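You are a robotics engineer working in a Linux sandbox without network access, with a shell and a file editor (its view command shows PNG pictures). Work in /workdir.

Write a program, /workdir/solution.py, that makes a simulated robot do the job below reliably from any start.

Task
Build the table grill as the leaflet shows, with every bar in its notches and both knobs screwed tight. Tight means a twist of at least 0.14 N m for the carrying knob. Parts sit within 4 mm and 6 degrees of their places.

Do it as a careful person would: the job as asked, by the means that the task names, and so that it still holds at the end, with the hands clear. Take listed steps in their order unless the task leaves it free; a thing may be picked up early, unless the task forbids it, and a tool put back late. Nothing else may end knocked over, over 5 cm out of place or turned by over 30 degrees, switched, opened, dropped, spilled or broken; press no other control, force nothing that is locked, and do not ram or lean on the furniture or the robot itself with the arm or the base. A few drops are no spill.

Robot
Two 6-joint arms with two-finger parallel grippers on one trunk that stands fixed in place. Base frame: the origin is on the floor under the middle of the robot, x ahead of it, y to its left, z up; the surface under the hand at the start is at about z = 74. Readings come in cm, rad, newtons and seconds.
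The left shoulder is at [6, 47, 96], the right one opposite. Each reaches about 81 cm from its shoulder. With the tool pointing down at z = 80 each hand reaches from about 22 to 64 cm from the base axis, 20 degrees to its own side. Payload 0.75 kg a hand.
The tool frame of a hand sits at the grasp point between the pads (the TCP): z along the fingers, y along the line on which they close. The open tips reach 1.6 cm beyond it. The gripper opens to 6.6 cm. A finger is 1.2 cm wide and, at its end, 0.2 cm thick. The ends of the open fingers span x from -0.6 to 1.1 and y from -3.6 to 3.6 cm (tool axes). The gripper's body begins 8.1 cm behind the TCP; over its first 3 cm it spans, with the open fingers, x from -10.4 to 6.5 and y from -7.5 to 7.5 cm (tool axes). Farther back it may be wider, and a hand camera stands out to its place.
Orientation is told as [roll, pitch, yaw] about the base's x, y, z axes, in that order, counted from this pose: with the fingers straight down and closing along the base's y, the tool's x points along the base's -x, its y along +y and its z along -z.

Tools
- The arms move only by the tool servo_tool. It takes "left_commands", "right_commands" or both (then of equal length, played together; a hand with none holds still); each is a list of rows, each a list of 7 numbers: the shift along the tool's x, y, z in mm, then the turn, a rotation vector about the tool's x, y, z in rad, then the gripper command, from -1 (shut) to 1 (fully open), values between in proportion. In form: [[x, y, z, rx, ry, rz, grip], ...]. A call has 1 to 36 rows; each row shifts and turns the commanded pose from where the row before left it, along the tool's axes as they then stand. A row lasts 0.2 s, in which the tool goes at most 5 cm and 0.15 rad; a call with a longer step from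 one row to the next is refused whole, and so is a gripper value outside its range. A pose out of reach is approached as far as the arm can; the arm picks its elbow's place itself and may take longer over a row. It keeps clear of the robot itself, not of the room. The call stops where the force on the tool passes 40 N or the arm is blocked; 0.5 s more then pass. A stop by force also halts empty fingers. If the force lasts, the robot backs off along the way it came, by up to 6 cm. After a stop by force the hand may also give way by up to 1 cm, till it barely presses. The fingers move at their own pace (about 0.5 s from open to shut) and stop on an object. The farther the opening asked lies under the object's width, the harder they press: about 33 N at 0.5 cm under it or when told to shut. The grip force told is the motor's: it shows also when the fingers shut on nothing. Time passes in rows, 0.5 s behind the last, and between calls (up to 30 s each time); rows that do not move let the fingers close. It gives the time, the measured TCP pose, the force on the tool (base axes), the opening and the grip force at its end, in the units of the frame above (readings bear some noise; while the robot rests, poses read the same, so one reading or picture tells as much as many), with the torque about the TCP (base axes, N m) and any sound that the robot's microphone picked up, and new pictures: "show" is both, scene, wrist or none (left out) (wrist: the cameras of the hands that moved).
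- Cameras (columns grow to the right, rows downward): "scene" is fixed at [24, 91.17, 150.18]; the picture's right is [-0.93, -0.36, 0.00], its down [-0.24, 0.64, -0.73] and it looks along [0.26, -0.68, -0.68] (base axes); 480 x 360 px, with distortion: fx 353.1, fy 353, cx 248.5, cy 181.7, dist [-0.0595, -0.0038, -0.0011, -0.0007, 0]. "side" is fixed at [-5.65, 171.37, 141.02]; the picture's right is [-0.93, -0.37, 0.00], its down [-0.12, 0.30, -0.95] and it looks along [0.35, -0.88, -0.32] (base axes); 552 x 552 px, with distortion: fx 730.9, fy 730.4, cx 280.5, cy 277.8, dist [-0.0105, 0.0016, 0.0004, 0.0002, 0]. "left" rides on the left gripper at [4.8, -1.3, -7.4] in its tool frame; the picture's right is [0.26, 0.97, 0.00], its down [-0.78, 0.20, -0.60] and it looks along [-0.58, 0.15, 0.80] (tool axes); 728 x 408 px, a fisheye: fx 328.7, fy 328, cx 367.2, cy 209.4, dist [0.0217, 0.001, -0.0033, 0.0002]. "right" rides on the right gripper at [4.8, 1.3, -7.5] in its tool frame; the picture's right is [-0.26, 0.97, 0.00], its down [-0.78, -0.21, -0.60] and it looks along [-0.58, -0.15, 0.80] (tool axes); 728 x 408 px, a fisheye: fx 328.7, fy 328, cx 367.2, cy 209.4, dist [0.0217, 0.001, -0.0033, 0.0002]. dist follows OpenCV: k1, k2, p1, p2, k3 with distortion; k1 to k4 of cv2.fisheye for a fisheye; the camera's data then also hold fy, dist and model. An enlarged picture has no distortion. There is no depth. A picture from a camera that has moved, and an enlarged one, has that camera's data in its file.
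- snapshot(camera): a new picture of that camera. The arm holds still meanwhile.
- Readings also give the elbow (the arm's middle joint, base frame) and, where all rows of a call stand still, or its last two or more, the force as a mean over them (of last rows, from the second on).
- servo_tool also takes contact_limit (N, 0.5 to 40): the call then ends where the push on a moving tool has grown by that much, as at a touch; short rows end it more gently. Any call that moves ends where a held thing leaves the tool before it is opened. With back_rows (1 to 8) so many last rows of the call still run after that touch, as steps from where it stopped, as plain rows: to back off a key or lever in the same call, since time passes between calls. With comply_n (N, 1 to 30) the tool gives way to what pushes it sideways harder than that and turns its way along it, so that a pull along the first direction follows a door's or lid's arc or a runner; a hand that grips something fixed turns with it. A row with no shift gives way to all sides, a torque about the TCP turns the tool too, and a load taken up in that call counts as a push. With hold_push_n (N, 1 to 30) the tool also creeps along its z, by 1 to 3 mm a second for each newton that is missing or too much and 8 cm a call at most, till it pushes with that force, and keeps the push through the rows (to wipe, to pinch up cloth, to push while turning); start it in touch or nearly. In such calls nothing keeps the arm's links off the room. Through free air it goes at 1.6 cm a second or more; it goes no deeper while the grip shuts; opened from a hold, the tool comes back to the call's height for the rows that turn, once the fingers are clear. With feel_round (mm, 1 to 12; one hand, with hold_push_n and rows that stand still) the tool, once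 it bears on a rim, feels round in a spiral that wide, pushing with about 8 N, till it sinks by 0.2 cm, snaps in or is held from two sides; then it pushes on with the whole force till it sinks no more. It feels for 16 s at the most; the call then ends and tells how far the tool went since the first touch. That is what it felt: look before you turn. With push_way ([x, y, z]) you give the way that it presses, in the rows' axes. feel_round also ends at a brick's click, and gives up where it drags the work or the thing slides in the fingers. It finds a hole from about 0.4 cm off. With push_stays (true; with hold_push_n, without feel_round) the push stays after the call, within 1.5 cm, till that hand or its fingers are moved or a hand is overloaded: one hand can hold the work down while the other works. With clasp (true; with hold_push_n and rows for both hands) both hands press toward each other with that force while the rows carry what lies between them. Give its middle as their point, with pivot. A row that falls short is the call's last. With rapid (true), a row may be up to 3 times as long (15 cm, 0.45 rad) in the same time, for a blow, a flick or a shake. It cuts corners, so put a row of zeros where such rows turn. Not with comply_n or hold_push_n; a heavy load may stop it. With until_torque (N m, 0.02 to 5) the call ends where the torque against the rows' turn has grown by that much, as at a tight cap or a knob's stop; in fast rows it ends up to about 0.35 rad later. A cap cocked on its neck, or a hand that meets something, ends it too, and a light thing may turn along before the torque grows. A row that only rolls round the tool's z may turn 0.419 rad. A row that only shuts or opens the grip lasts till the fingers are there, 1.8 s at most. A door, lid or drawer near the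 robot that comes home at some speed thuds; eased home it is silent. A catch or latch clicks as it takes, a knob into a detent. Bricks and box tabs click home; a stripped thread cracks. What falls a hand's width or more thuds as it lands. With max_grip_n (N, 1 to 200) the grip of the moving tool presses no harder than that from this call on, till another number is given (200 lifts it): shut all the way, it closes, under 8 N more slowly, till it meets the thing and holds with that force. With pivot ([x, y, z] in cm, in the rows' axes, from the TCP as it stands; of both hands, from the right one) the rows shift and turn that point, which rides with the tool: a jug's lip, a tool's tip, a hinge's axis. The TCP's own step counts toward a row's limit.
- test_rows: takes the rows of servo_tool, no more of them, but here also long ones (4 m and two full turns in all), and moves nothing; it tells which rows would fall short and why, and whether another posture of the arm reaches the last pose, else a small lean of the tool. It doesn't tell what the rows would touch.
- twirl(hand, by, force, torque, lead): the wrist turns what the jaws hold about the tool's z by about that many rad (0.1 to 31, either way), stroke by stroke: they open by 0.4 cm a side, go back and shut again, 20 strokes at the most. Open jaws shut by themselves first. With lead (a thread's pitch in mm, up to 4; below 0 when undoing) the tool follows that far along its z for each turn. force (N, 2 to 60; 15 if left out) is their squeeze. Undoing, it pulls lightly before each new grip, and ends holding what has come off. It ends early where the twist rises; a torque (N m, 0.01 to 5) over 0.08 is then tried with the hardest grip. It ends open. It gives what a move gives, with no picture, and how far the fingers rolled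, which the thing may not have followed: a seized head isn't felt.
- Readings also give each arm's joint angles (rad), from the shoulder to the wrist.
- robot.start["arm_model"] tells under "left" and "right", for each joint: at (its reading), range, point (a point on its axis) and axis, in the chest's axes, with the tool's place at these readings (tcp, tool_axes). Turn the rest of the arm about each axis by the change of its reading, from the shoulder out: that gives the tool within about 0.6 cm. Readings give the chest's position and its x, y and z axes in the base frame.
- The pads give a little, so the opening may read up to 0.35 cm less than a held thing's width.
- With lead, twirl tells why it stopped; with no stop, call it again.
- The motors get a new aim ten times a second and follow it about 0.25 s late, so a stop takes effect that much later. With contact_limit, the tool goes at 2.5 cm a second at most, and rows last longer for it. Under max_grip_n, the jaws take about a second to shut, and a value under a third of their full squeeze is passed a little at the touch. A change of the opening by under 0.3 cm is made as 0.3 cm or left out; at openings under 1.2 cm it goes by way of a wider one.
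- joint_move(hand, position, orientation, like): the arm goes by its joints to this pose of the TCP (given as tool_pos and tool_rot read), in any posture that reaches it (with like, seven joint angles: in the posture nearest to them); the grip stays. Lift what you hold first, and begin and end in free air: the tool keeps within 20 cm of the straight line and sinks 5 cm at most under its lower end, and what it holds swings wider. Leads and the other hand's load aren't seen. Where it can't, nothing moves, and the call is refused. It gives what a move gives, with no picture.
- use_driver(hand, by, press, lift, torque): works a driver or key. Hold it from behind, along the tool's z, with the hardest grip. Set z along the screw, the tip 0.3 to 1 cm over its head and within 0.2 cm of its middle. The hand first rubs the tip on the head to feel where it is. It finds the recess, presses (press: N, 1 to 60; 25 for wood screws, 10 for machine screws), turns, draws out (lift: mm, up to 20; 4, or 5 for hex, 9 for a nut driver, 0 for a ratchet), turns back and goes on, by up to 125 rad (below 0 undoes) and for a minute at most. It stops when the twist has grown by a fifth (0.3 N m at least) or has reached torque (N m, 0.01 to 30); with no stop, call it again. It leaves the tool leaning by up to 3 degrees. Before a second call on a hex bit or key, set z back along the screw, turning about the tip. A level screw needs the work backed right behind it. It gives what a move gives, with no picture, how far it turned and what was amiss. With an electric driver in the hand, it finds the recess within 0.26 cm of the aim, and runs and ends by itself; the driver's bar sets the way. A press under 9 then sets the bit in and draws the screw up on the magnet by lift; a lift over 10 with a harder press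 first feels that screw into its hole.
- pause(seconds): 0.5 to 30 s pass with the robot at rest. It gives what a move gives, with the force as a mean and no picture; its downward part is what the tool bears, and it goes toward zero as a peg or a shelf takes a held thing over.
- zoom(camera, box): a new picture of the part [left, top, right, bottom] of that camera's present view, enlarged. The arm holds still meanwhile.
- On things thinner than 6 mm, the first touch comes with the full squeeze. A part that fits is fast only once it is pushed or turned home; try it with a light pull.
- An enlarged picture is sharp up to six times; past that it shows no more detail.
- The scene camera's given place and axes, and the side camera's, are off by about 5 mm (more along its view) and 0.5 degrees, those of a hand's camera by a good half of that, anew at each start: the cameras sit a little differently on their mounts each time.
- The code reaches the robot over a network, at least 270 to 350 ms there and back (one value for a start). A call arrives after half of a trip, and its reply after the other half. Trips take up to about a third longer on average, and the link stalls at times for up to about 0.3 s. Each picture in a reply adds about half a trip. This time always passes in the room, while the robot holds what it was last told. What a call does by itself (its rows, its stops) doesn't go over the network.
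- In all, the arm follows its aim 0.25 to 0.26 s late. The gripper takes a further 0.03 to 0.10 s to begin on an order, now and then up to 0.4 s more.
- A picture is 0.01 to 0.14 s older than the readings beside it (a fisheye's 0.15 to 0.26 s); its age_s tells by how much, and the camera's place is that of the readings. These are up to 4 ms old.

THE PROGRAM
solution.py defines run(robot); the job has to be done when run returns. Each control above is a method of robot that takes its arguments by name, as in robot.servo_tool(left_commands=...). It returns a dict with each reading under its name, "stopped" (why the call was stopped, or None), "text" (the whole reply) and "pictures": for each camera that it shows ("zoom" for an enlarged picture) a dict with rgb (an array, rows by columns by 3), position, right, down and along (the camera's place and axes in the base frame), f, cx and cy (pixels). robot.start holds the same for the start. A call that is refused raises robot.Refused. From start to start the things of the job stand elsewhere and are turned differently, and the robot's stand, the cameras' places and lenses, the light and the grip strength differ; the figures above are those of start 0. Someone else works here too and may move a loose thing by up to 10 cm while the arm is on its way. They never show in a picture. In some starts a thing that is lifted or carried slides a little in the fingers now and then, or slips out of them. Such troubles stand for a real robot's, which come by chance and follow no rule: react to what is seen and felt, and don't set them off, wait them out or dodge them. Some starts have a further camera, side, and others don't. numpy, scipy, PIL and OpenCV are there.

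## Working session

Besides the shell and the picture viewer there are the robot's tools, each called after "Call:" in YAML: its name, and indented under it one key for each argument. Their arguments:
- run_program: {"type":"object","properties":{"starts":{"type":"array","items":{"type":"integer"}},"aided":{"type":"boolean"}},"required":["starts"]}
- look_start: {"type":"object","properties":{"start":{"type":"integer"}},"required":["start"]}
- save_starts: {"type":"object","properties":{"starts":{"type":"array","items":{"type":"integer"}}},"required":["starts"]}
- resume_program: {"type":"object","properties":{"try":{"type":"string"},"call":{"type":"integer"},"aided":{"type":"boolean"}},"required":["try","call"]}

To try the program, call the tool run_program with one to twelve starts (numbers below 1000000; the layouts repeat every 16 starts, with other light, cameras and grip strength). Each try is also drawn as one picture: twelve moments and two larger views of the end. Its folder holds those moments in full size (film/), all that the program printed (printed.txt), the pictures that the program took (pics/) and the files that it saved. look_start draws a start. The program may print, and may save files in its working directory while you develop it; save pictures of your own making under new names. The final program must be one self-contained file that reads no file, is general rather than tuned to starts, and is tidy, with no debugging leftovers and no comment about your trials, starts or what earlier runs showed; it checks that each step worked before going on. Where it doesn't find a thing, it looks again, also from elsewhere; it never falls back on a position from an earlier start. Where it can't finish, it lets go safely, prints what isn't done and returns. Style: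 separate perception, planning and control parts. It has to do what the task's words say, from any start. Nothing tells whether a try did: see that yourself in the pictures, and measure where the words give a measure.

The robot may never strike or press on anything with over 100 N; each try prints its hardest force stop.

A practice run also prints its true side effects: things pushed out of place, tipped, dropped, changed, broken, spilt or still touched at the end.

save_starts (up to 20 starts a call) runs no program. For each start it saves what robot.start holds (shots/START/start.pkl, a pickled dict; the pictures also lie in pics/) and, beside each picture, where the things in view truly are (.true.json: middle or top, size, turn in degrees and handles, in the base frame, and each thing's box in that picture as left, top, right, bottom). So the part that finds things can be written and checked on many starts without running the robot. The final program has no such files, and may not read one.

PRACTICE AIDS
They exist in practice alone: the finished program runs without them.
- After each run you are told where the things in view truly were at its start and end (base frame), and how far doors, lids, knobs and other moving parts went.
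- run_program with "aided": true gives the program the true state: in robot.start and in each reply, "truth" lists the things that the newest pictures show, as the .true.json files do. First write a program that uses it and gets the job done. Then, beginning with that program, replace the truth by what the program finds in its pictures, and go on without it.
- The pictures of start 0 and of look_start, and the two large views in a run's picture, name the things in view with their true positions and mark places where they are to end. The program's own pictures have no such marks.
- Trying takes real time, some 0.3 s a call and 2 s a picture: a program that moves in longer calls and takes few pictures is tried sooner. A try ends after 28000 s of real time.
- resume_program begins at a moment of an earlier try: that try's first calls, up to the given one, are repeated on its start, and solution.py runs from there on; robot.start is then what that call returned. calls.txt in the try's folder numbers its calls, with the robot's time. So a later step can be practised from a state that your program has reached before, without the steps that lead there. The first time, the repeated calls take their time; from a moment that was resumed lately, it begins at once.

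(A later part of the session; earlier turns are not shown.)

```bash
cd /workdir/dev; cat src/62_*.py src/70_*.py
```

```text
# ======================================================================================
# Planning: where the firebox is to stand so that the arms reach all its seats, and how
# both hands drag it there
# ======================================================================================

@dataclass
class Drag:
    """The poses that the firebox passes, and each hand's row among its grips."""
    path: np.ndarray
    rows: dict


@lru_cache(None)
def seat_crowding():
    """For each kind and seat, what the grill built so far adds to the cost of each grip."""
    F = upright(100, 0)
    built, costs = [Thing("firebox", F)], {}
    for kind, seats in STEPS:
        grips, new = grips_of(kind), [Thing(kind, F @ seat) for seat in seats]
        built += new
        costs[kind] = [grips.crowding(part.T, Obstacles([thing for thing in built if thing is not part]), PLAY_TO_LEAVE)
                       for part in new]
    return costs


def seat_costs(kind, poses):
    """The costs of leaving a part, by [pose of the firebox, seat]; they rise steeply where no reach is to spare."""
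    grips = grips_of(kind)
    strains = [grips.strain(poses @ seat, 0.06) for seat in dict(STEPS)[kind]]
    return np.stack([grips.to_seat(strain * np.maximum(strain, 1) + crowding) for strain, crowding in zip(strains, seat_crowding()[kind])], 1)


def building_costs(bench, poses):
    """For each pose of the firebox, what all the transfers would cost."""
    total, kinds = np.zeros(len(poses)), ["firebox"] + [kind for kind, _ in STEPS]
    for kind in sorted(kinds[1:], key=lambda kind: kind not in PLATES):
        later = Obstacles([thing for thing in bench.things if thing.kind not in kinds[:kinds.index(kind) + 1]])
        takes = [grips_of(kind).to_take(part.T, later) for part in bench.loose(kind)]
        takes = [take if take.min() < NEVER else 0 * take for take in takes]
        alive = np.flatnonzero(total < NEVER)
        for n, leaves in zip(alive, seat_costs(kind, poses[alive])[:, bench.vacant(kind)] if takes else ()):
            costs = pair_costs(kind, takes, leaves)[1]
            total[n] += costs[linear_sum_assignment(costs)].sum()
    return total


def drag_paths(A, B):
    """Some ways over the table from one pose to another: straight, or bowed, and turning early or late."""
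    a, b, turn = A[:2, 3], B[:2, 3], wrap(yaw_of(B) - yaw_of(A))
    steps = np.linspace(0, 1, 3 + int(max(np.linalg.norm(b - a), 14 * abs(turn)) / 1.5))
    for bow, power in itertools.product(((0, 0), (0, 3), (-3, 0), (0, -3), (0, 6)), (1.0, 2.5, 0.5)):
        yield np.array([upright(*(a + t * (b - a) + 4 * t * (1 - t) * np.array(bow)), yaw_of(A) + turn * t ** power) for t in steps])


def handles_for(path, obstacles):
    """The cost and the rows of two grips, far enough apart, in which the hands can take the firebox along a path."""
    grips = grips_of("firebox")
    costs = (grips.cost[:, None] + grips.strain(path, 0.1).max(0))[..., 0]
    if costs.min(1).max() < NEVER:
        for doubt, most in ((0.03, NEVER), (0.1, 5.0)):
            costs += np.max([grips.crowding(T, obstacles, PLAY_TO_TAKE, doubt)[:, 0] for T in path], 0).clip(0, most)
        tips = grips.poses[:, 0, :3, 3]
        apart = np.linalg.norm(tips[:, None] - tips, axis=2)
        costs = costs[0, :, None] + costs[1] + 0.1 * np.maximum(24 - apart, 0) + 0.3 * np.linalg.norm(
            tips[:, None, :2] + tips[:, :2], axis=2) / 2 + NEVER * (apart < 15)
        for rows in cheapest(costs, 40):
            left, right = ([arm_balls(side, joints_for(side, T @ grips.poses[row, 0]), 3.0) for T in path[::3]]
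                           for side, row in zip(SIDES, rows))
            if all(ball_gaps(a, b).min() > 3.0 for a, b in zip(left, right)):
                return costs[rows], dict(zip(SIDES, rows))
    return NEVER, None


def too_near(distances, path, margin=1.5):
    room = room_on(distances, "firebox", path)
    return room.min() < min(margin, room[0] - 0.1)


def plan_drag(bench):
    """The drag that makes the building easiest, or None where the firebox had best stay."""
    start = laid_down(bench.firebox.T, UPRIGHT)
    loose = [thing for thing in bench.things if thing.kind in dict(STEPS) and thing.carrier is None]
    fixed = [thing for thing in bench.but(bench.firebox, *loose) if thing.carrier is not bench.firebox]
    free = np.minimum(MAP_X[:, None] - STAND.high[0], distance_map(fixed))
    distances = [distance_map([thing]) for thing in loose]
    poses = np.array([upright(x, y, yaw_of(start) + turn) for x, y, turn in itertools.product(
        range(28, 52, 2), range(-14, 13, 2), np.radians(np.arange(-104, 105, 8)))])
    room = np.minimum(room_on(free, "firebox", poses), room_on(bench.table, "firebox", poses, 1.0) - 0.7)
    poses, room = poses[room > 1.0], room[room > 1.0]
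    efforts = [2.0 + 0.05 * np.linalg.norm(T[:3, 3] - start[:3, 3]) + abs(wrap(yaw_of(T) - yaw_of(start))) for T in poses]
    costs = building_costs(bench, poses) + efforts + 2.0 * (room_on(bench.table, "firebox", poses) < 0.5) + 5 * np.maximum(2.2 - room, 0)
    handling = 0.3 * handles_for(start[None], Obstacles(fixed))[0] + 0.7
    least = costs + handling + sum(RELAY * (room_on(distance, "firebox", poses) < 1.5) for distance in distances)
    best, plan = building_costs(bench, start[None])[0], None
    for n in np.argsort(least)[:200]:
        for path in drag_paths(start, poses[n]) if least[n] < min(best, 0.2 * NEVER) else ():
            in_the_way = [thing for thing, distance in zip(loose, distances) if too_near(distance, path)]
            cost = costs[n] + RELAY * len(in_the_way)
            if cost + handling < best and not too_near(free, path, min(1.5, room[n])) and room_on(bench.table, "firebox", path, 1.0).min() > 1.7:
                gripping, rows = handles_for(path, Obstacles(bench.but(bench.firebox, *in_the_way)))
                if rows and cost + 0.3 * gripping < best:
                    best, plan = cost + 0.3 * gripping, Drag(path, rows)
    return plan


def next_errand(bench, path):
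    """A transfer that is due before the building: of a part that lies in the firebox's way, or will be out of reach."""
    kinds = [kind for kind, _ in STEPS]
    grill = [Thing("firebox", path[-1])] + [Thing(kind, path[-1] @ seat) for kind, seats in STEPS for seat in seats]
    ghosts = grill + [Thing("firebox", T) for T in path[:-1:2]]
    for kind in ("knob", "cup", "gutter", "brick", "bar"):
        parts, leaves = bench.loose(kind), seat_costs(kind, path[-1:])[0, bench.vacant(kind)]
        if not parts:
            continue
        built = ["firebox"] + kinds[:kinds.index(kind) + 1]
        by_then = Obstacles([thing for thing in grill if thing.kind in built] + [thing for thing in bench.things if thing.kind not in built])
        blocking = [part.carrier is None and too_near(distance_map([part]), path) for part in parts]
        takes = [bench.taking(part) if blocks else grips_of(kind).to_take(part.T, by_then) for part, blocks in zip(parts, blocking)]
        direct, costs = pair_costs(kind, takes, leaves)
        for i, j in zip(*linear_sum_assignment(np.where(np.c_[blocking], costs.clip(RELAY), costs))):
            if blocking[i] or takes[i].min() >= NEVER or (kind in ROUND and direct[i, j] >= NEVER):
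                take = bench.taking(parts[i])
                plan = bench.to_spot(parts[i], take, leaves[j], ghosts) or (blocking[i] and bench.to_spot(parts[i], take, None, ghosts))
                if plan:
                    return plan
    return None


# ======================================================================================
# Control
# ======================================================================================

class Arm:
    """One arm: its readings, its command, and what it holds.

    The joints are soft and stick: each stays put until its command leads it by a dead band.  The
    command is therefore sent that much ahead, with a bias that is learnt from every move.
    """
    BAND = np.array([0.0018, 0.0048, 0.0022, 0.002, 0.0026, 0.0016])
    BAND_PER_TORQUE = np.array([0.0, 0.0019, 0.0012, 0.0, 0.0, 0.0])
    SAG_PER_TORQUE = np.array([0.0, -0.0012, -0.0006, 0.0, 0.0, 0.0])
    RUN_UP = np.array([0.004, 0.012, 0.012, 0.006, 0.008, 0.006])
    WRIST_STIFFNESS = 15.0

    def __init__(self, side, start):
        self.side = side
        self.note(start)
        picture = start["pictures"][side]
        camera = pose(nearest_rotation(np.c_[picture["right"], picture["down"], picture["along"]]), picture["position"])
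        self.calibration = Calibration(side, inv(tool_pose(side, self.read)) @ camera)
        self.focal, self.picture_size = picture["f"], np.array(picture["rgb"].shape[1::-1])
        self.command, self.way, self.bias = self.read.copy(), np.zeros(6), np.zeros(6)
        self.opening = WIDE_OPEN
        self.held, self.hold, self.width = None, None, WIDE_OPEN

    def note(self, reply):
        R = Rotation.from_euler("xyz", reply[self.side + "_tool_rot"]).as_matrix() @ FINGERS_DOWN
        self.read = joints_for(self.side, pose(R, reply[self.side + "_tool_pos"]))
        self.gap = max(0.0, reply[self.side + "_finger_gap"])
        self.torque = -float(R[:, 2] @ reply[self.side + "_ft_torque"])

    @property
    def q(self):
        return self.read + self.calibration.offsets(self.read)

    @property
    def T(self):
        return tool_pose(self.side, self.q)

    @property
    def rig(self):
        if self.held is None:
            return Rig(self.side, self.gap)
        points = self.held.shape.points
        return Rig(self.side, self.gap, apply(self.hold, points[::1 + len(points) // 120]))

    @property
    def grips(self):
        """Whether the shut fingers stand as far apart as what they reached for is wide."""
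        return max(self.width - 0.45, self.width / 2) < self.gap < self.width + 0.3

    def band(self, read):
        return self.BAND + self.BAND_PER_TORQUE * np.abs(gravity_torques(self.side, read))

    def rest(self, read):
        """The command that would hold the joints at a reading if they had no friction."""
        return read + self.bias + self.SAG_PER_TORQUE * gravity_torques(self.side, read)

    def lead(self, postures):
        """The commands that take the joints through these postures, and the way each slides last."""
        commands, command, way, at = [], self.command, self.way, self.read
        for q in postures:
            goal = q - self.calibration.offsets(q)
            moves = np.abs(goal - at) > np.where((goal - at) * way > 0, 0.0002, 0.0015)
            way, at = np.where(moves, np.sign(goal - at), way), np.where(moves, goal, at)
            command = np.where(moves, self.rest(goal) + way * self.band(goal), command)
            commands.append(command)
        return commands, way

    def learn(self, before, gain):
        """After a free move from the reading before: the joints that slid show their bias."""
        surplus = self.command - self.rest(self.read) - self.way * self.band(self.read)
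        slid = np.abs(self.read - before) > 0.003
        self.bias += gain * surplus * (slid | (self.way * surplus > 0))


def paced(paths, speed):
    """Resamples the arms' paths, which have equally many postures, into rows that ease in and out."""
    lengths = 0
    for side, path in paths.items():
        poses = [tool_pose(side, q) for q in path]
        steps = [untwist(inv(A) @ B) for A, B in zip(poses, poses[1:])]
        lengths = np.maximum(lengths, [max(np.linalg.norm(d[:3]), 32 * np.linalg.norm(d[3:]), 20 * np.abs(b - a).max())
                                       for d, a, b in zip(steps, path, path[1:])])
    covered = np.r_[0, np.cumsum(lengths + 1e-9)]
    pace = np.ones(1)
    while speed * pace.sum() < covered[-1]:
        ramp = np.arange(len(pace) + 1)
        pace = np.minimum(1, np.minimum(0.35 * (ramp + 1), 0.12 * 2.0 ** ramp[::-1]))
    marks = np.cumsum(pace) / pace.sum() * covered[-1]
    return {side: np.stack([np.interp(marks, covered, joint) for joint in np.transpose(path)], 1)
            for side, path in paths.items()}


class Control:
    """Moves the arms and takes the pictures."""

    def __init__(self, robot):
        self.robot = robot
        self.arms = {side: Arm(side, robot.start) for side in SHOULDERS}

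    def other(self, arm):
        return self.arms["left" if arm.side == "right" else "right"]

    def call(self, tool, **arguments):
        """Uses one of the robot's tools and notes the readings."""
        try:
            reply = getattr(self.robot, tool)(**arguments)
        except self.robot.Refused as refusal:
            raise Trouble(f"the robot refused a call: {refusal}") from refusal
        for arm in self.arms.values() if tool == "servo_tool" else ():
            arm.note(reply)
            if arm.held:
                arm.held.T = arm.T @ arm.hold
        return reply

    def send(self, commands, **options):
        """Plays the arms' joint commands as rows; returns why the robot stopped, or None."""
        arms = [self.arms[side] for side in commands]
        rows, aims, before = [], [], [arm.command for arm in arms]
        for after in zip(*commands.values()):
            for parts in itertools.count(1 + int(np.abs(np.subtract(after, before)).max() / 0.41)):
                poses = [[tool_pose(arm.side, a + t * (b - a)) for t in np.linspace(0, 1, parts + 1)]
                         for arm, a, b in zip(arms, before, after)]
                steps = np.array([[untwist(inv(A) @ B) for A, B in zip(way, way[1:])] for way in poses]).round(9)
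                shift, turn = (np.linalg.norm(half, axis=-1).max() for half in np.split(steps, 2, -1))
                if not steps[..., :5].any() or (shift < 4.9 and turn < 0.147):
                    break
            rows += list(steps.transpose(1, 0, 2) * [10, 10, 10, 1, 1, 1])
            aims += list(np.swapaxes(poses, 0, 1)[1:, :, :3, 3])
            before = after
        for first in range(0, len(rows), 36):
            lists = {arm.side + "_commands": [row[i].tolist() + [2 * arm.opening / WIDE_OPEN - 1] for row in rows[first:first + 36]]
                     for i, arm in enumerate(arms)}
            stopped = self.call("servo_tool", **lists, **options)["stopped"]
            if max(np.linalg.norm(arm.T[:3, 3] - aim) for arm, aim in zip(arms, aims[:first + 36][-1])) > 12:
                stopped = stopped or "it did not follow"
            if stopped:
                for arm in arms:
                    arm.command, arm.way = arm.read.copy(), np.zeros(6)
                return stopped
        for arm, command in zip(arms, before):
            arm.command = command
        return None

    def follow(self, paths, speed=4.0, gain=0.5):
        """Moves the arms along their paths at this many cm a row, and learns from it with this gain."""
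        commands, before = {}, {side: self.arms[side].read for side in paths}
        for side, postures in paced(paths, speed).items():
            arm = self.arms[side]
            commands[side], arm.way = arm.lead(postures)
            commands[side].append(commands[side][-1])
        stopped = self.send(commands)
        if stopped:
            raise Trouble(f"the arm was stopped: {stopped}")
        for side in paths:
            self.arms[side].learn(before[side], gain)

    def slide(self, arm, T, speed=1.0, gain=0.5):
        """Moves the tool straight to a pose."""
        self.follow({arm.side: straight(arm.side, arm.T, T)}, speed, gain)

    def descend(self, arm, T, gain=0.7):
        """Comes down on a pose in free air, after a run-up that sets every joint sliding one way."""
        q = joints_for(arm.side, T)
        step = q - joints_for(arm.side, shifted(T, UP))
        start = q - np.copysign(np.maximum(np.abs(step), arm.RUN_UP), step + 0.001)
        self.follow({arm.side: [arm.q, start]}, 1.5, 0.0)
        self.follow({arm.side: [start, q]}, 0.6, gain)

    def aim(self, arm, T, tolerance):
        """Comes down on a pose again and again, until the tool stands that near to its plumb line."""
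        bias = arm.bias.copy()
        for attempt in range(8):
            self.descend(arm, T, 0.4 if attempt else 0.6)
            error = (arm.T - T)[:3, 3]
            if attempt and error[2] > 0.55:
                arm.bias = bias
                raise Trouble(f"something is in the way of the {arm.side} hand")
            if np.linalg.norm(error * [1, 1, 0.25]) < tolerance * (1 + 0.08 * attempt):
                return

    def lower(self, arm, T, depth, stage=0.8):
        """Goes on straight down from a pose, stage by stage, unless something holds the tool up."""
        poses = [shifted(T, -drop * UP) for drop in np.linspace(0, depth, 1 + math.ceil(depth / stage))]
        for A, B in zip(poses, poses[1:]):
            self.follow({arm.side: straight(arm.side, A, B)}, 0.6, 0.0)
            if arm.T[2, 3] > B[2, 3] + 0.55:
                return

    def relax(self, arms):
        """Takes the push out of the arms' commands."""
        for arm in arms:
            arm.way = np.zeros(6)
        self.send({arm.side: [arm.rest(arm.read)] * 2 for arm in arms})

    def roll(self, arm, angle):
        """Commands the wrist alone to an angle."""
        arm.way = arm.way * [1, 1, 1, 1, 1, 0]
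        stopped = self.send({arm.side: [np.r_[arm.command[:5], angle]] * 2})
        if stopped:
            raise Trouble(f"the wrist was stopped: {stopped}")

    def twist_tight(self, arm, torque):
        """Twists what the fingers hold, a little at a time; returns whether it stands up to this torque."""
        felt = [0.0]
        while len(felt) < 30 and (len(felt) < 4 or max(felt[-2:]) > 0.3 * torque):
            self.roll(arm, arm.command[5] + max(0.012, (1.3 * torque - felt[-1]) / arm.WRIST_STIFFNESS))
            felt.append(arm.torque)
            if min(felt[-2:]) > torque:
                return True
        return np.mean(felt[-5:]) > 0.75 * torque

    def set_fingers(self, openings, force=200):
        for side, opening in openings.items():
            self.arms[side].opening = min(WIDE_OPEN, max(0.0, opening))
        self.send({side: [self.arms[side].command] * 2 for side in openings}, max_grip_n=force)

    def picture(self, arm, window=None):
        """A view from the arm's camera, enlarged where a window of its picture is given."""
        if window is None:
            picture = self.call("snapshot", camera=arm.side)["pictures"][arm.side]
        else:
            picture = self.call("zoom", camera=arm.side, box=[int(edge) for edge in window])["pictures"]["zoom"]
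        other = self.other(arm)
        return arm.calibration.place(View(picture, arm.side, arm.read, arm.gap, arm_balls(other.side, other.q, other.gap)))
```

```bash
cd /workdir/dev; sed -n 1,260p src/80_*.py
```

```text
# ======================================================================================
# The job
# ======================================================================================

# Where the left camera stands and looks in the survey; the right one's are mirrored.
SURVEY = [((28, 48, 112), (45, 56)), ((40, 42, 112), (60, 50)), ((25, 32, 112), (38, 36)),
          ((40, 24, 112), (60, 28)), ((25, 16, 112), (36, 17)), ((27, 4, 114), (45, 0))]
# Views of the firebox for the calibration: azimuth from the shoulder, elevation, distance and roll.
ROUND_TRIP = [(0.7, 1.0, 30, -0.8), (0, 1.2, 32, 0.9), (-0.7, 0.9, 30, 0), (0, 0.75, 30, -1.2), (0.3, 1.1, 26, 1.6)]
PARKING = {side: joints_for(side, pose(FINGERS_DOWN, (30, shoulder[1], 106))) for side, shoulder in SHOULDERS.items()}
# How far a part goes down from where it first meets its seat.
DEPTH = {"brick": 0.6, "cup": 1.0, "gutter": 1.0, "frame": 2.6, "bearer": 1.8, "bar": 1.1, "back plate": 2.2, "knob": 0.6}
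# Where a part is aimed in the tries at seating it, counted from its seat along the firebox's axes.
PROBES = [(0, 0), (0, 0), (0.1, 0.1), (-0.1, -0.1), (0.1, -0.1), (-0.1, 0.1), (0, 0)]
# The wrist turns a knob from -STROKE to STROKE.  The torque of a tight knob, in N m, allows for the wrist's friction.
STROKE, TIGHT = 2.85, 0.28
# How many troubles in a row end the job.
PATIENCE = 5


class Job:
    def __init__(self, robot):
        self.control = Control(robot)
        self.arms = self.control.arms
        self.bench = Bench([], None)
        self.gauge = Gauge(self.bench)
        self.plan, self.site, self.fallen = None, None, set()

    # ---- Moving about ------------------------------------------------------------------

    def obstacles(self, arm):
        other = self.control.other(arm)
        return Obstacles(self.bench.but(arm.held, other.held), other.rig.balls(other.q))

    def make_room(self, arm, postures):
        """Sends the other arm aside if it is in the way of these postures."""
        other = self.control.other(arm)
        balls = np.concatenate([arm.rig.balls(q) for q in postures])
        if other.held is None and ball_gaps(balls, other.rig.balls(other.q)).min() < 3.0:
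            self.go(other, PARKING[other.side])

    def go(self, arm, q):
        """Takes an arm through free air to a posture."""
        if sweep(arm.q, q) < 0.3:
            return
        other = self.control.other(arm)
        way = route(arm.rig, arm.q, q, self.obstacles(arm))
        if way is None and other.held is None and sweep(other.q, PARKING[other.side]) > 3:
            aside = route(other.rig, other.q, PARKING[other.side], self.obstacles(other))
            if aside:
                self.control.follow({other.side: filled(aside)})
                way = route(arm.rig, arm.q, q, self.obstacles(arm))
        if way is None:
            raise Trouble(f"the {arm.side} arm finds no free way")
        self.control.follow({arm.side: filled(way)}, 3.0 if arm.held else 4.0)

    def open_wide(self, arm):
        if arm.opening < WIDE_OPEN:
            self.control.set_fingers({arm.side: WIDE_OPEN})

    def look(self, arm, eye, target, roll=0.0):
        """A view from the eye at the target, or None where the arm cannot get there."""
        obstacles = self.obstacles(arm)
        postures = [q for q in aimed(arm.side, arm.calibration.mount, np.array(eye, float), np.array(target, float))
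                    if tool_pose(arm.side, q)[2, 3] > TABLE + 15 and obstacles.clearance(arm_balls(arm.side, q, WIDE_OPEN)) > 2]
        if not postures:
            return None
        self.go(arm, min(postures, key=lambda q: abs(wrap(q[5] - q[0] - roll)) + 0.3 * abs(q[3])))
        self.open_wide(arm)
        return self.control.picture(arm)

    def overview(self, arm, shift=(0, 0, 0)):
        """Views of the arm's half of the table."""
        other, mirror = self.control.other(arm), (1, np.sign(SHOULDERS[arm.side][1]), 1)
        self.go(other, PARKING[other.side])
        views = [self.look(arm, np.add(eye, shift) * mirror, np.multiply((x, y, TABLE), mirror)) for eye, (x, y) in SURVEY]
        return [view for view in views if view]

    def look_round(self, arm, target, stations):
        """Yields views of a point from several sides."""
        (x, y, _), sign = SHOULDERS[arm.side] - target, np.sign(SHOULDERS[arm.side][1])
        for azimuth, elevation, distance, roll in stations:
            view = self.look(arm, target + distance * bearing(math.atan2(y, x) + sign * azimuth, elevation), target, sign * roll)
            if view:
                yield view

    # ---- Finding everything ------------------------------------------------------------

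    def survey(self):
        """Looks over the table, calibrates both arms on the firebox, and charts the things."""
        views, sightings = [], []
        calibrations = {side: arm.calibration for side, arm in self.arms.items()}
        for arm in self.arms.values():
            new = self.overview(arm)
            arm.calibration.measure_mount(new[:4])
            chart = Chart([arm.calibration.place(view) for view in new][-3:], np.full((len(MAP_X), len(MAP_Y)), 9.0))
            guesses = chart.candidates("firebox", UPRIGHT, 3)
            seen = sight_firebox(new[-1], [T for score, T in guesses if score > 0.8 * guesses[0][0]], 1.2)
            sightings.append((new[-1], seen))
            T = calibrate(calibrations, agreeing(sightings))
            for view in self.look_round(arm, T[:3, 3] + 3 * UP, ROUND_TRIP):
                new.append(view)
                sightings.append((view, sight_firebox(view, [T], 0.8)))
                T = calibrate(calibrations, agreeing(sightings))
            views += new
        self.bench.things = [Thing("firebox", T)]
        self.take_stock([calibrations[view.side].place(view) for view in views])

    def take_stock(self, views):
        """Charts all things; while a part is missing, looks again from other places."""
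        for shift in ((5, 4, -3), (-2, -5, -6), None):
            chart = Chart(views)
            self.bench.things, self.bench.table = chart.take_stock(self.bench.things, self.fallen), chart.table
            if shift is None or not any(chart.missing(kind) for kind, _ in STEPS):
                return
            views = views + [view for arm in self.arms.values() for view in self.overview(arm, shift)]

    def locate(self, arm, thing):
        """Measures a thing in the arm's present view."""
        other = self.control.other(arm)
        free = standing_freedom(thing, other.held is thing)
        seen = fit(thing.shape, thing.T, free, [self.control.picture(arm)], self.bench.but(thing), 3)
        if seen.share < 0.35:
            raise Trouble(f"the {thing.kind} is not where it was")
        self.bench.move(thing, seen.T)
        if other.held is thing:
            other.hold = inv(other.T) @ thing.T

    # ---- Taking and leaving ------------------------------------------------------------

    def way_out(self, arm, T):
        """A hand leaves things upward, but what the other hand holds it leaves backward."""
        return -T[:3, 2] if self.control.other(arm).held else UP

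    def reach_for(self, arm, thing, grip, width):
        """Measures a thing from close by and sets the open fingers round it; round a flat one they touch down."""
        T = thing.T @ grip
        self.make_room(arm, [joints_for(arm.side, shifted(T, up * UP)) for up in (0, 10)])
        self.go(arm, lookout(arm.side, T, self.obstacles(arm)))
        self.open_wide(arm)
        self.locate(arm, thing)
        T, arm.width = thing.T @ grip, width
        self.control.set_fingers({arm.side: width + PLAY_TO_TAKE})
        self.go(arm, joints_for(arm.side, shifted(T, 4 * self.way_out(arm, T))))
        if self.control.other(arm).held:
            self.control.slide(arm, T)
        else:
            overlap = apply(thing.T, thing.shape.corners)[:, 2].max() - apply(T, FINGERTIP)[2]
            self.control.aim(arm, shifted(T, 2.4 * UP), 0.2)
            self.control.lower(arm, shifted(T, 2.4 * UP), 2.4 + max(0.0, 0.6 - overlap), 1.4)
        if np.linalg.norm((arm.T - T)[:3, 3]) > 0.55:
            raise Trouble(f"the fingers do not get round the {thing.kind}")

    def grasp(self, plan):
        """Shuts the fingers on a part; the pads set it straight between them."""
        arm, part = self.arms[plan.side], plan.part
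        self.reach_for(arm, part, plan.lean @ plan.grip, plan.width)
        hold = inv(arm.T) @ part.T
        self.control.set_fingers({arm.side: 0.0})
        if not arm.grips:
            raise Trouble(f"the fingers missed the {part.kind}")
        arm.held, arm.hold = part, twist(untwist(hold @ plan.grip) * [1, 0, 1, 0, 1, 0]) @ inv(plan.grip)

    def take(self, plan):
        arm, part = self.arms[plan.side], plan.part
        self.grasp(plan)
        rise = 2.5 + (DEPTH[part.kind] if part.carrier is self.bench.firebox else 1.4 if part.carrier else 0.0)
        part.carrier = part.seat = None
        self.control.slide(arm, shifted(arm.T, rise * UP))

    def let_go(self, arm):
        T, arm.held = arm.T, None
        self.control.set_fingers({arm.side: arm.width + PLAY_TO_LEAVE})
        self.control.slide(arm, shifted(T, 4 * self.way_out(arm, T)))

    def put_down(self, arm, goal):
        part, T = arm.held, goal @ inv(arm.hold)
        self.make_room(arm, [joints_for(arm.side, shifted(T, up * UP)) for up in (0, 8)])
        self.go(arm, joints_for(arm.side, shifted(T, 4 * UP)))
        self.control.aim(arm, shifted(T, 2.2 * UP), 0.18)
        self.control.lower(arm, shifted(T, 2.2 * UP), 2.6, 1.3)
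        self.let_go(arm)
        part.T = laid_down(part.T, UPRIGHT)

    def hand_over(self, giver, plan):
        """Holds a part out to the other arm, and lets go once that has it."""
        q = joints_for(giver.side, plan.goal @ plan.turn @ inv(giver.hold))
        self.make_room(giver, [q])
        self.go(giver, q)
        self.grasp(plan.onward)
        self.plan = plan.onward
        self.let_go(giver)

    # ---- Seating -----------------------------------------------------------------------

    def post_watcher(self, arm, part, postures):
        """Brings the other arm to where it sees the part that this one holds, clear of these postures."""
        watcher = self.control.other(arm)
        obstacles = Obstacles(self.bench.things, np.concatenate([arm.rig.balls(q) for q in postures + [arm.q]]))
        self.go(watcher, best_viewpoint(watcher, arm, part, self.bench, obstacles))
        self.open_wide(watcher)

    def pictures(self, arm, part):
        """Views of a part by the grill from the arm beside it and, enlarged, from the other one."""
        watcher = self.control.other(arm)
        return self.control.picture(arm), self.control.picture(watcher, window(watcher, part))

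    def measure_held(self, arm, seat):
        """Measures the held part against the grill; returns where its seat truly is."""
        part = arm.held
        for slack in (1.0, 3.0):
            views = self.pictures(arm, part)
            seen = self.gauge.measure(part, hold_freedom(arm.hold, slack), *views)
            if seen.share:
                part.T, arm.hold, goal = seen.T, inv(arm.T) @ seen.T, self.bench.firebox.T @ seat
                return pose(goal[:3, :3], self.gauge.stud(part, views)) if part.kind == "knob" else goal
        raise Trouble(f"the {part.kind} is not seen in the hand")

    def seat(self, arm, seat, turn):
        """Lowers the held part into its seat, guided by both cameras."""
        part, goal = arm.held, self.bench.firebox.T @ seat
        depth, rest, tolerance = DEPTH[part.kind], THREAD * (part.kind == "knob"), 0.06 if part.kind == "knob" else 0.1

        def tool_at(x, y, z):
            T = shifted(goal, rest * UP + self.bench.firebox.T[:3, :3] @ (x, y, z)) @ turn @ inv(arm.hold)
            if joint_room(joints_for(arm.side, T)) < -0.2:
                raise Trouble(f"the {part.kind} has turned too far in the fingers")
            return T

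        postures = [joints_for(arm.side, tool_at(0, 0, z)) for z in (0, depth + 2.0)]
        self.make_room(arm, postures)
        self.go(arm, joints_for(arm.side, tool_at(0, 1.2 * (part.kind == "back plate"), depth + 2.0)))
        self.post_watcher(arm, part, postures)
        goal = self.measure_held(arm, seat)
        for x, y in PROBES:
            self.control.slide(arm, tool_at(0, 0, depth + 1.6))
            self.control.descend(arm, tool_at(0, 0, depth + 0.7))
            goal = self.measure_held(arm, seat)
            self.control.aim(arm, tool_at(x, y, depth + 0.4), tolerance)
            self.control.lower(arm, tool_at(x, y, depth + 0.4), depth + 0.6)
            goal = self.measure_held(arm, seat)
            if seated(part, goal):
                return
        raise Trouble(f"the {part.kind} does not go into its seat")

    def confirm(self, arm, part):
        """Checks that a part which has been let go sits in its seat."""
        seen = self.gauge.measure(part, freedom(0.15, 0.02, pose(None, part.shape.centre)), *self.pictures(arm, part))
        part.T = seen.T
        if not (seen.share and seated(part, self.bench.firebox.T @ part.seat)):
            part.seat = None
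            raise Trouble(f"the {part.kind} did not stay in its seat")

    def deliver(self, plan):
        """Brings the held part to its goal."""
        arm, part = self.arms[plan.side], plan.part
        if plan.onward:
            self.hand_over(arm, plan)
```

```bash
cd /workdir/dev; sed -n 261,480p src/80_*.py
```

```text
            self.deliver(plan.onward)
        elif plan.seat is None:
            self.put_down(arm, plan.goal @ plan.turn)
        else:
            self.seat(arm, plan.seat, plan.turn)
            self.let_go(arm)
            part.carrier, part.seat = self.bench.firebox, plan.seat
            self.confirm(arm, part)
        self.plan = None

    def carry_out(self, plan):
        self.plan = plan
        self.take(plan)
        self.deliver(plan)

    # ---- Screwing ----------------------------------------------------------------------

    def wind_back(self, arm, knob, height):
        """Turns the open hand back, measuring the knob from round about, and sets it on the knob's axis."""
        self.control.set_fingers({arm.side: arm.width + PLAY_TO_TAKE})
        views = []
        for angle in (0.7 * STROKE, 0.0, -STROKE):
            self.control.roll(arm, angle)
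            views.append(self.control.picture(arm))
        seen = fit(knob.shape, knob.T, freedom(0.15, 0.01), views, self.bench.but(knob))
        if seen.share > 0.2:
            knob.T = seen.T
        q = joints_for(arm.side, pose(FINGERS_DOWN, knob.T[:3, 3] + height * UP))
        T = tool_pose(arm.side, np.r_[q[:5], arm.q[5]])
        if np.linalg.norm((arm.T - T)[:3, 3] * [1, 1, 0.3]) > 0.13:
            self.control.aim(arm, T, 0.07)
        self.control.relax([arm])

    def screw(self, knob):
        """Runs a knob down its thread in a light grip, which slips at the end, and tightens it in a firm one."""
        side, grip, width = self.bench.grip_to_turn(knob)
        arm, q = self.arms[side], joints_for(side, knob.T @ grip)
        self.make_room(arm, [np.r_[q[:5], angle] for angle in np.linspace(-STROKE, STROKE, 12)])
        self.reach_for(arm, knob, grip, width)
        self.control.relax([arm])
        for stroke in range(13):
            self.wind_back(arm, knob, grip[2, 3])
            if (knob.T - self.bench.firebox.T @ knob.seat)[2, 3] < 0.3:
                self.control.set_fingers({side: 0.0})
                knob.tight = arm.grips and self.control.twist_tight(arm, TIGHT)
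                if knob.tight:
                    self.let_go(arm)
                    return
            self.control.set_fingers({side: 0.0}, max(7.0, 2.0 * stroke - 7.0))
            if not arm.grips:
                raise Trouble("the fingers missed the knob")
            self.control.roll(arm, STROKE)
        raise Trouble("the knob does not get tight")

    # ---- Bringing the firebox within reach -----------------------------------------------

    def drag(self, drag):
        firebox, grips, arms = self.bench.firebox, grips_of("firebox"), list(self.arms.values())
        for arm in arms:
            self.reach_for(arm, firebox, grips.poses[drag.rows[arm.side], 0], grips.width[drag.rows[arm.side]])
            if np.linalg.norm((firebox.T - drag.path[0])[:2, 3]) > 1.0:
                raise Trouble("the firebox has been moved")
        self.control.set_fingers({side: 0.0 for side in self.arms})
        holds = {arm.side: inv(drag.path[0]) @ arm.T for arm in arms}
        path = drag.path
        for _ in range(4):
            self.control.follow({side: [joints_for(side, T @ hold) for T in path] for side, hold in holds.items()}, 0.8, 0.0)
            now = pose_between(*[[apply(T, FINGERTIP) for T in tools] for tools in (holds.values(), [arm.T for arm in arms])])
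            self.bench.move(firebox, now)
            lag = drag.path[-1] @ inv(now)
            if np.linalg.norm(apply(lag @ now, firebox.shape.corners) - apply(now, firebox.shape.corners), axis=1).max() < 0.5:
                break
            path = [now, lag @ path[-1]]
        self.control.relax(arms)
        self.control.set_fingers({side: grips.width[row] + PLAY_TO_TAKE for side, row in drag.rows.items()})
        self.control.follow({arm.side: [arm.q, joints_for(arm.side, shifted(arm.T, 4 * UP))] for arm in arms}, 1.0)
        self.go(arms[0], lookout(arms[0].side, now @ holds[arms[0].side], self.obstacles(arms[0])))
        self.open_wide(arms[0])
        self.locate(arms[0], firebox)

    def run_errands(self, path):
        for _ in range(8):
            errand = next_errand(self.bench, path)
            if errand is None:
                return
            self.carry_out(errand)

    def bring_firebox(self):
        """Drags the firebox to where the arms reach its seats, unless it stands there already."""
        if self.site is not None and np.abs(self.bench.firebox.T - self.site)[:2, 3].max() < 1.5:
            return
        for _ in range(3):
            drag = plan_drag(self.bench)
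            if drag is None:
                break
            self.run_errands(drag.path)
            self.drag(drag)
        self.run_errands(self.bench.firebox.T[None])
        self.site = self.bench.firebox.T

    # ---- The leaflet's steps, and what to do after trouble -----------------------------------

    def assemble(self):
        for kind, seats in STEPS:
            for _ in range(4 * len(seats) + 2):
                if kind == "knob" and self.bench.slack_knobs():
                    self.screw(self.bench.slack_knobs()[0])
                elif self.bench.vacant(kind):
                    self.carry_out(self.bench.next_transfer(kind, seats))
                else:
                    break
            else:
                raise Trouble(f"a {kind} does not get to its place")

    def inspect(self):
        """Looks the grill over from both sides and forgets the parts that are out of their seats; returns the views."""
        views = []
        for arm in self.arms.values():
            other = self.control.other(arm)
            self.go(other, PARKING[other.side])
            views += self.look_round(arm, self.bench.firebox.T[:3, 3] + 8 * UP, ROUND_TRIP[:3])
        for part in self.gauge.displaced(views):
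            self.forget(part)
        return views

    def forget(self, part):
        self.bench.things = self.bench.but(part)
        self.fallen.add(part.kind)

    def withdraw(self):
        """Opens the hands that hold nothing, and lifts both hands clear of what is near."""
        self.control.relax(self.arms.values())
        for arm in sorted(self.arms.values(), key=lambda arm: arm.held is not None):
            if arm.held and not arm.grips:
                self.forget(arm.held)
                arm.held = None
            if arm.held is None and arm.opening < WIDE_OPEN and (arm.opening == 0 or arm.opening < arm.gap - 0.1):
                self.control.set_fingers({arm.side: max(arm.gap + PLAY_TO_TAKE, 2.0)})
            if Obstacles(self.bench.but(arm.held)).clearance(arm.rig.balls(arm.q)) < 2.5:
                self.control.slide(arm, shifted(arm.T, 5 * self.way_out(arm, arm.T)))

    def find_firebox(self, views):
        chart = Chart(views, self.bench.table)
        chart.find_carrier("firebox", self.bench.things)
        self.bench.move(self.bench.firebox, chart.known[0].T)

    def recover(self):
        """Finds out how things stand.  A part that is still held gets one more try before it is put back."""
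        self.withdraw()
        plan, views = self.plan, []
        if plan:
            arm, spot = self.arms[plan.side], np.minimum(plan.part.middle, (np.inf, np.inf, TABLE + 8))
            plan.setbacks += 1
            grips_of(plan.part.kind).cost[plan.row] += 0.4
            if arm.held and plan.setbacks == 1:
                free = self.control.other(arm)
                self.find_firebox(self.overview(free)[-3:] + list(self.look_round(free, self.bench.firebox.middle, ROUND_TRIP[:3])))
                return
            if arm.held:
                self.put_down(arm, plan.origin)
            self.plan = None
            self.forget(plan.part)
            self.go(self.control.other(arm), PARKING[self.control.other(arm).side])
            views += self.look_round(arm, spot, ROUND_TRIP[:3])
        views += [view for arm in self.arms.values() for view in self.overview(arm)]
        if self.bench.progress():
            self.find_firebox(views)
            views += self.inspect()
        self.take_stock(views)

    def build(self):
        """Works on after each trouble, until the grill is done or too many come without any progress."""
        troubles, progress = 0, 0
        while troubles < PATIENCE:
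            try:
                if self.bench.table is None:
                    self.survey()
                elif troubles:
                    self.recover()
                if self.plan:
                    self.deliver(self.plan)
                self.bring_firebox()
                self.assemble()
                self.inspect()
                if not self.bench.undone():
                    return
                raise Trouble("a part is out of its seat")
            except (Trouble, np.linalg.LinAlgError) as trouble:
                print(f"Trouble: {trouble}.")
                troubles = 1 if self.bench.progress() > progress else troubles + 1
                progress = max(progress, self.bench.progress())

    def finish(self):
        """Lets go and takes the hands clear."""
        for _ in range(3):
            try:
                self.withdraw()
                for arm in self.arms.values():
                    if arm.held:
                        self.put_down(arm, self.plan.origin)
                    self.go(arm, PARKING[arm.side])
                return
            except Trouble as trouble:
                print(f"Trouble: {trouble}.")


def run(robot):
    work(Job(robot))


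def work(job):
    job.build()
    job.finish()
    undone = job.bench.undone()
    print("Not done: " + ", ".join(undone) + "." if undone else "The grill is built.")
```

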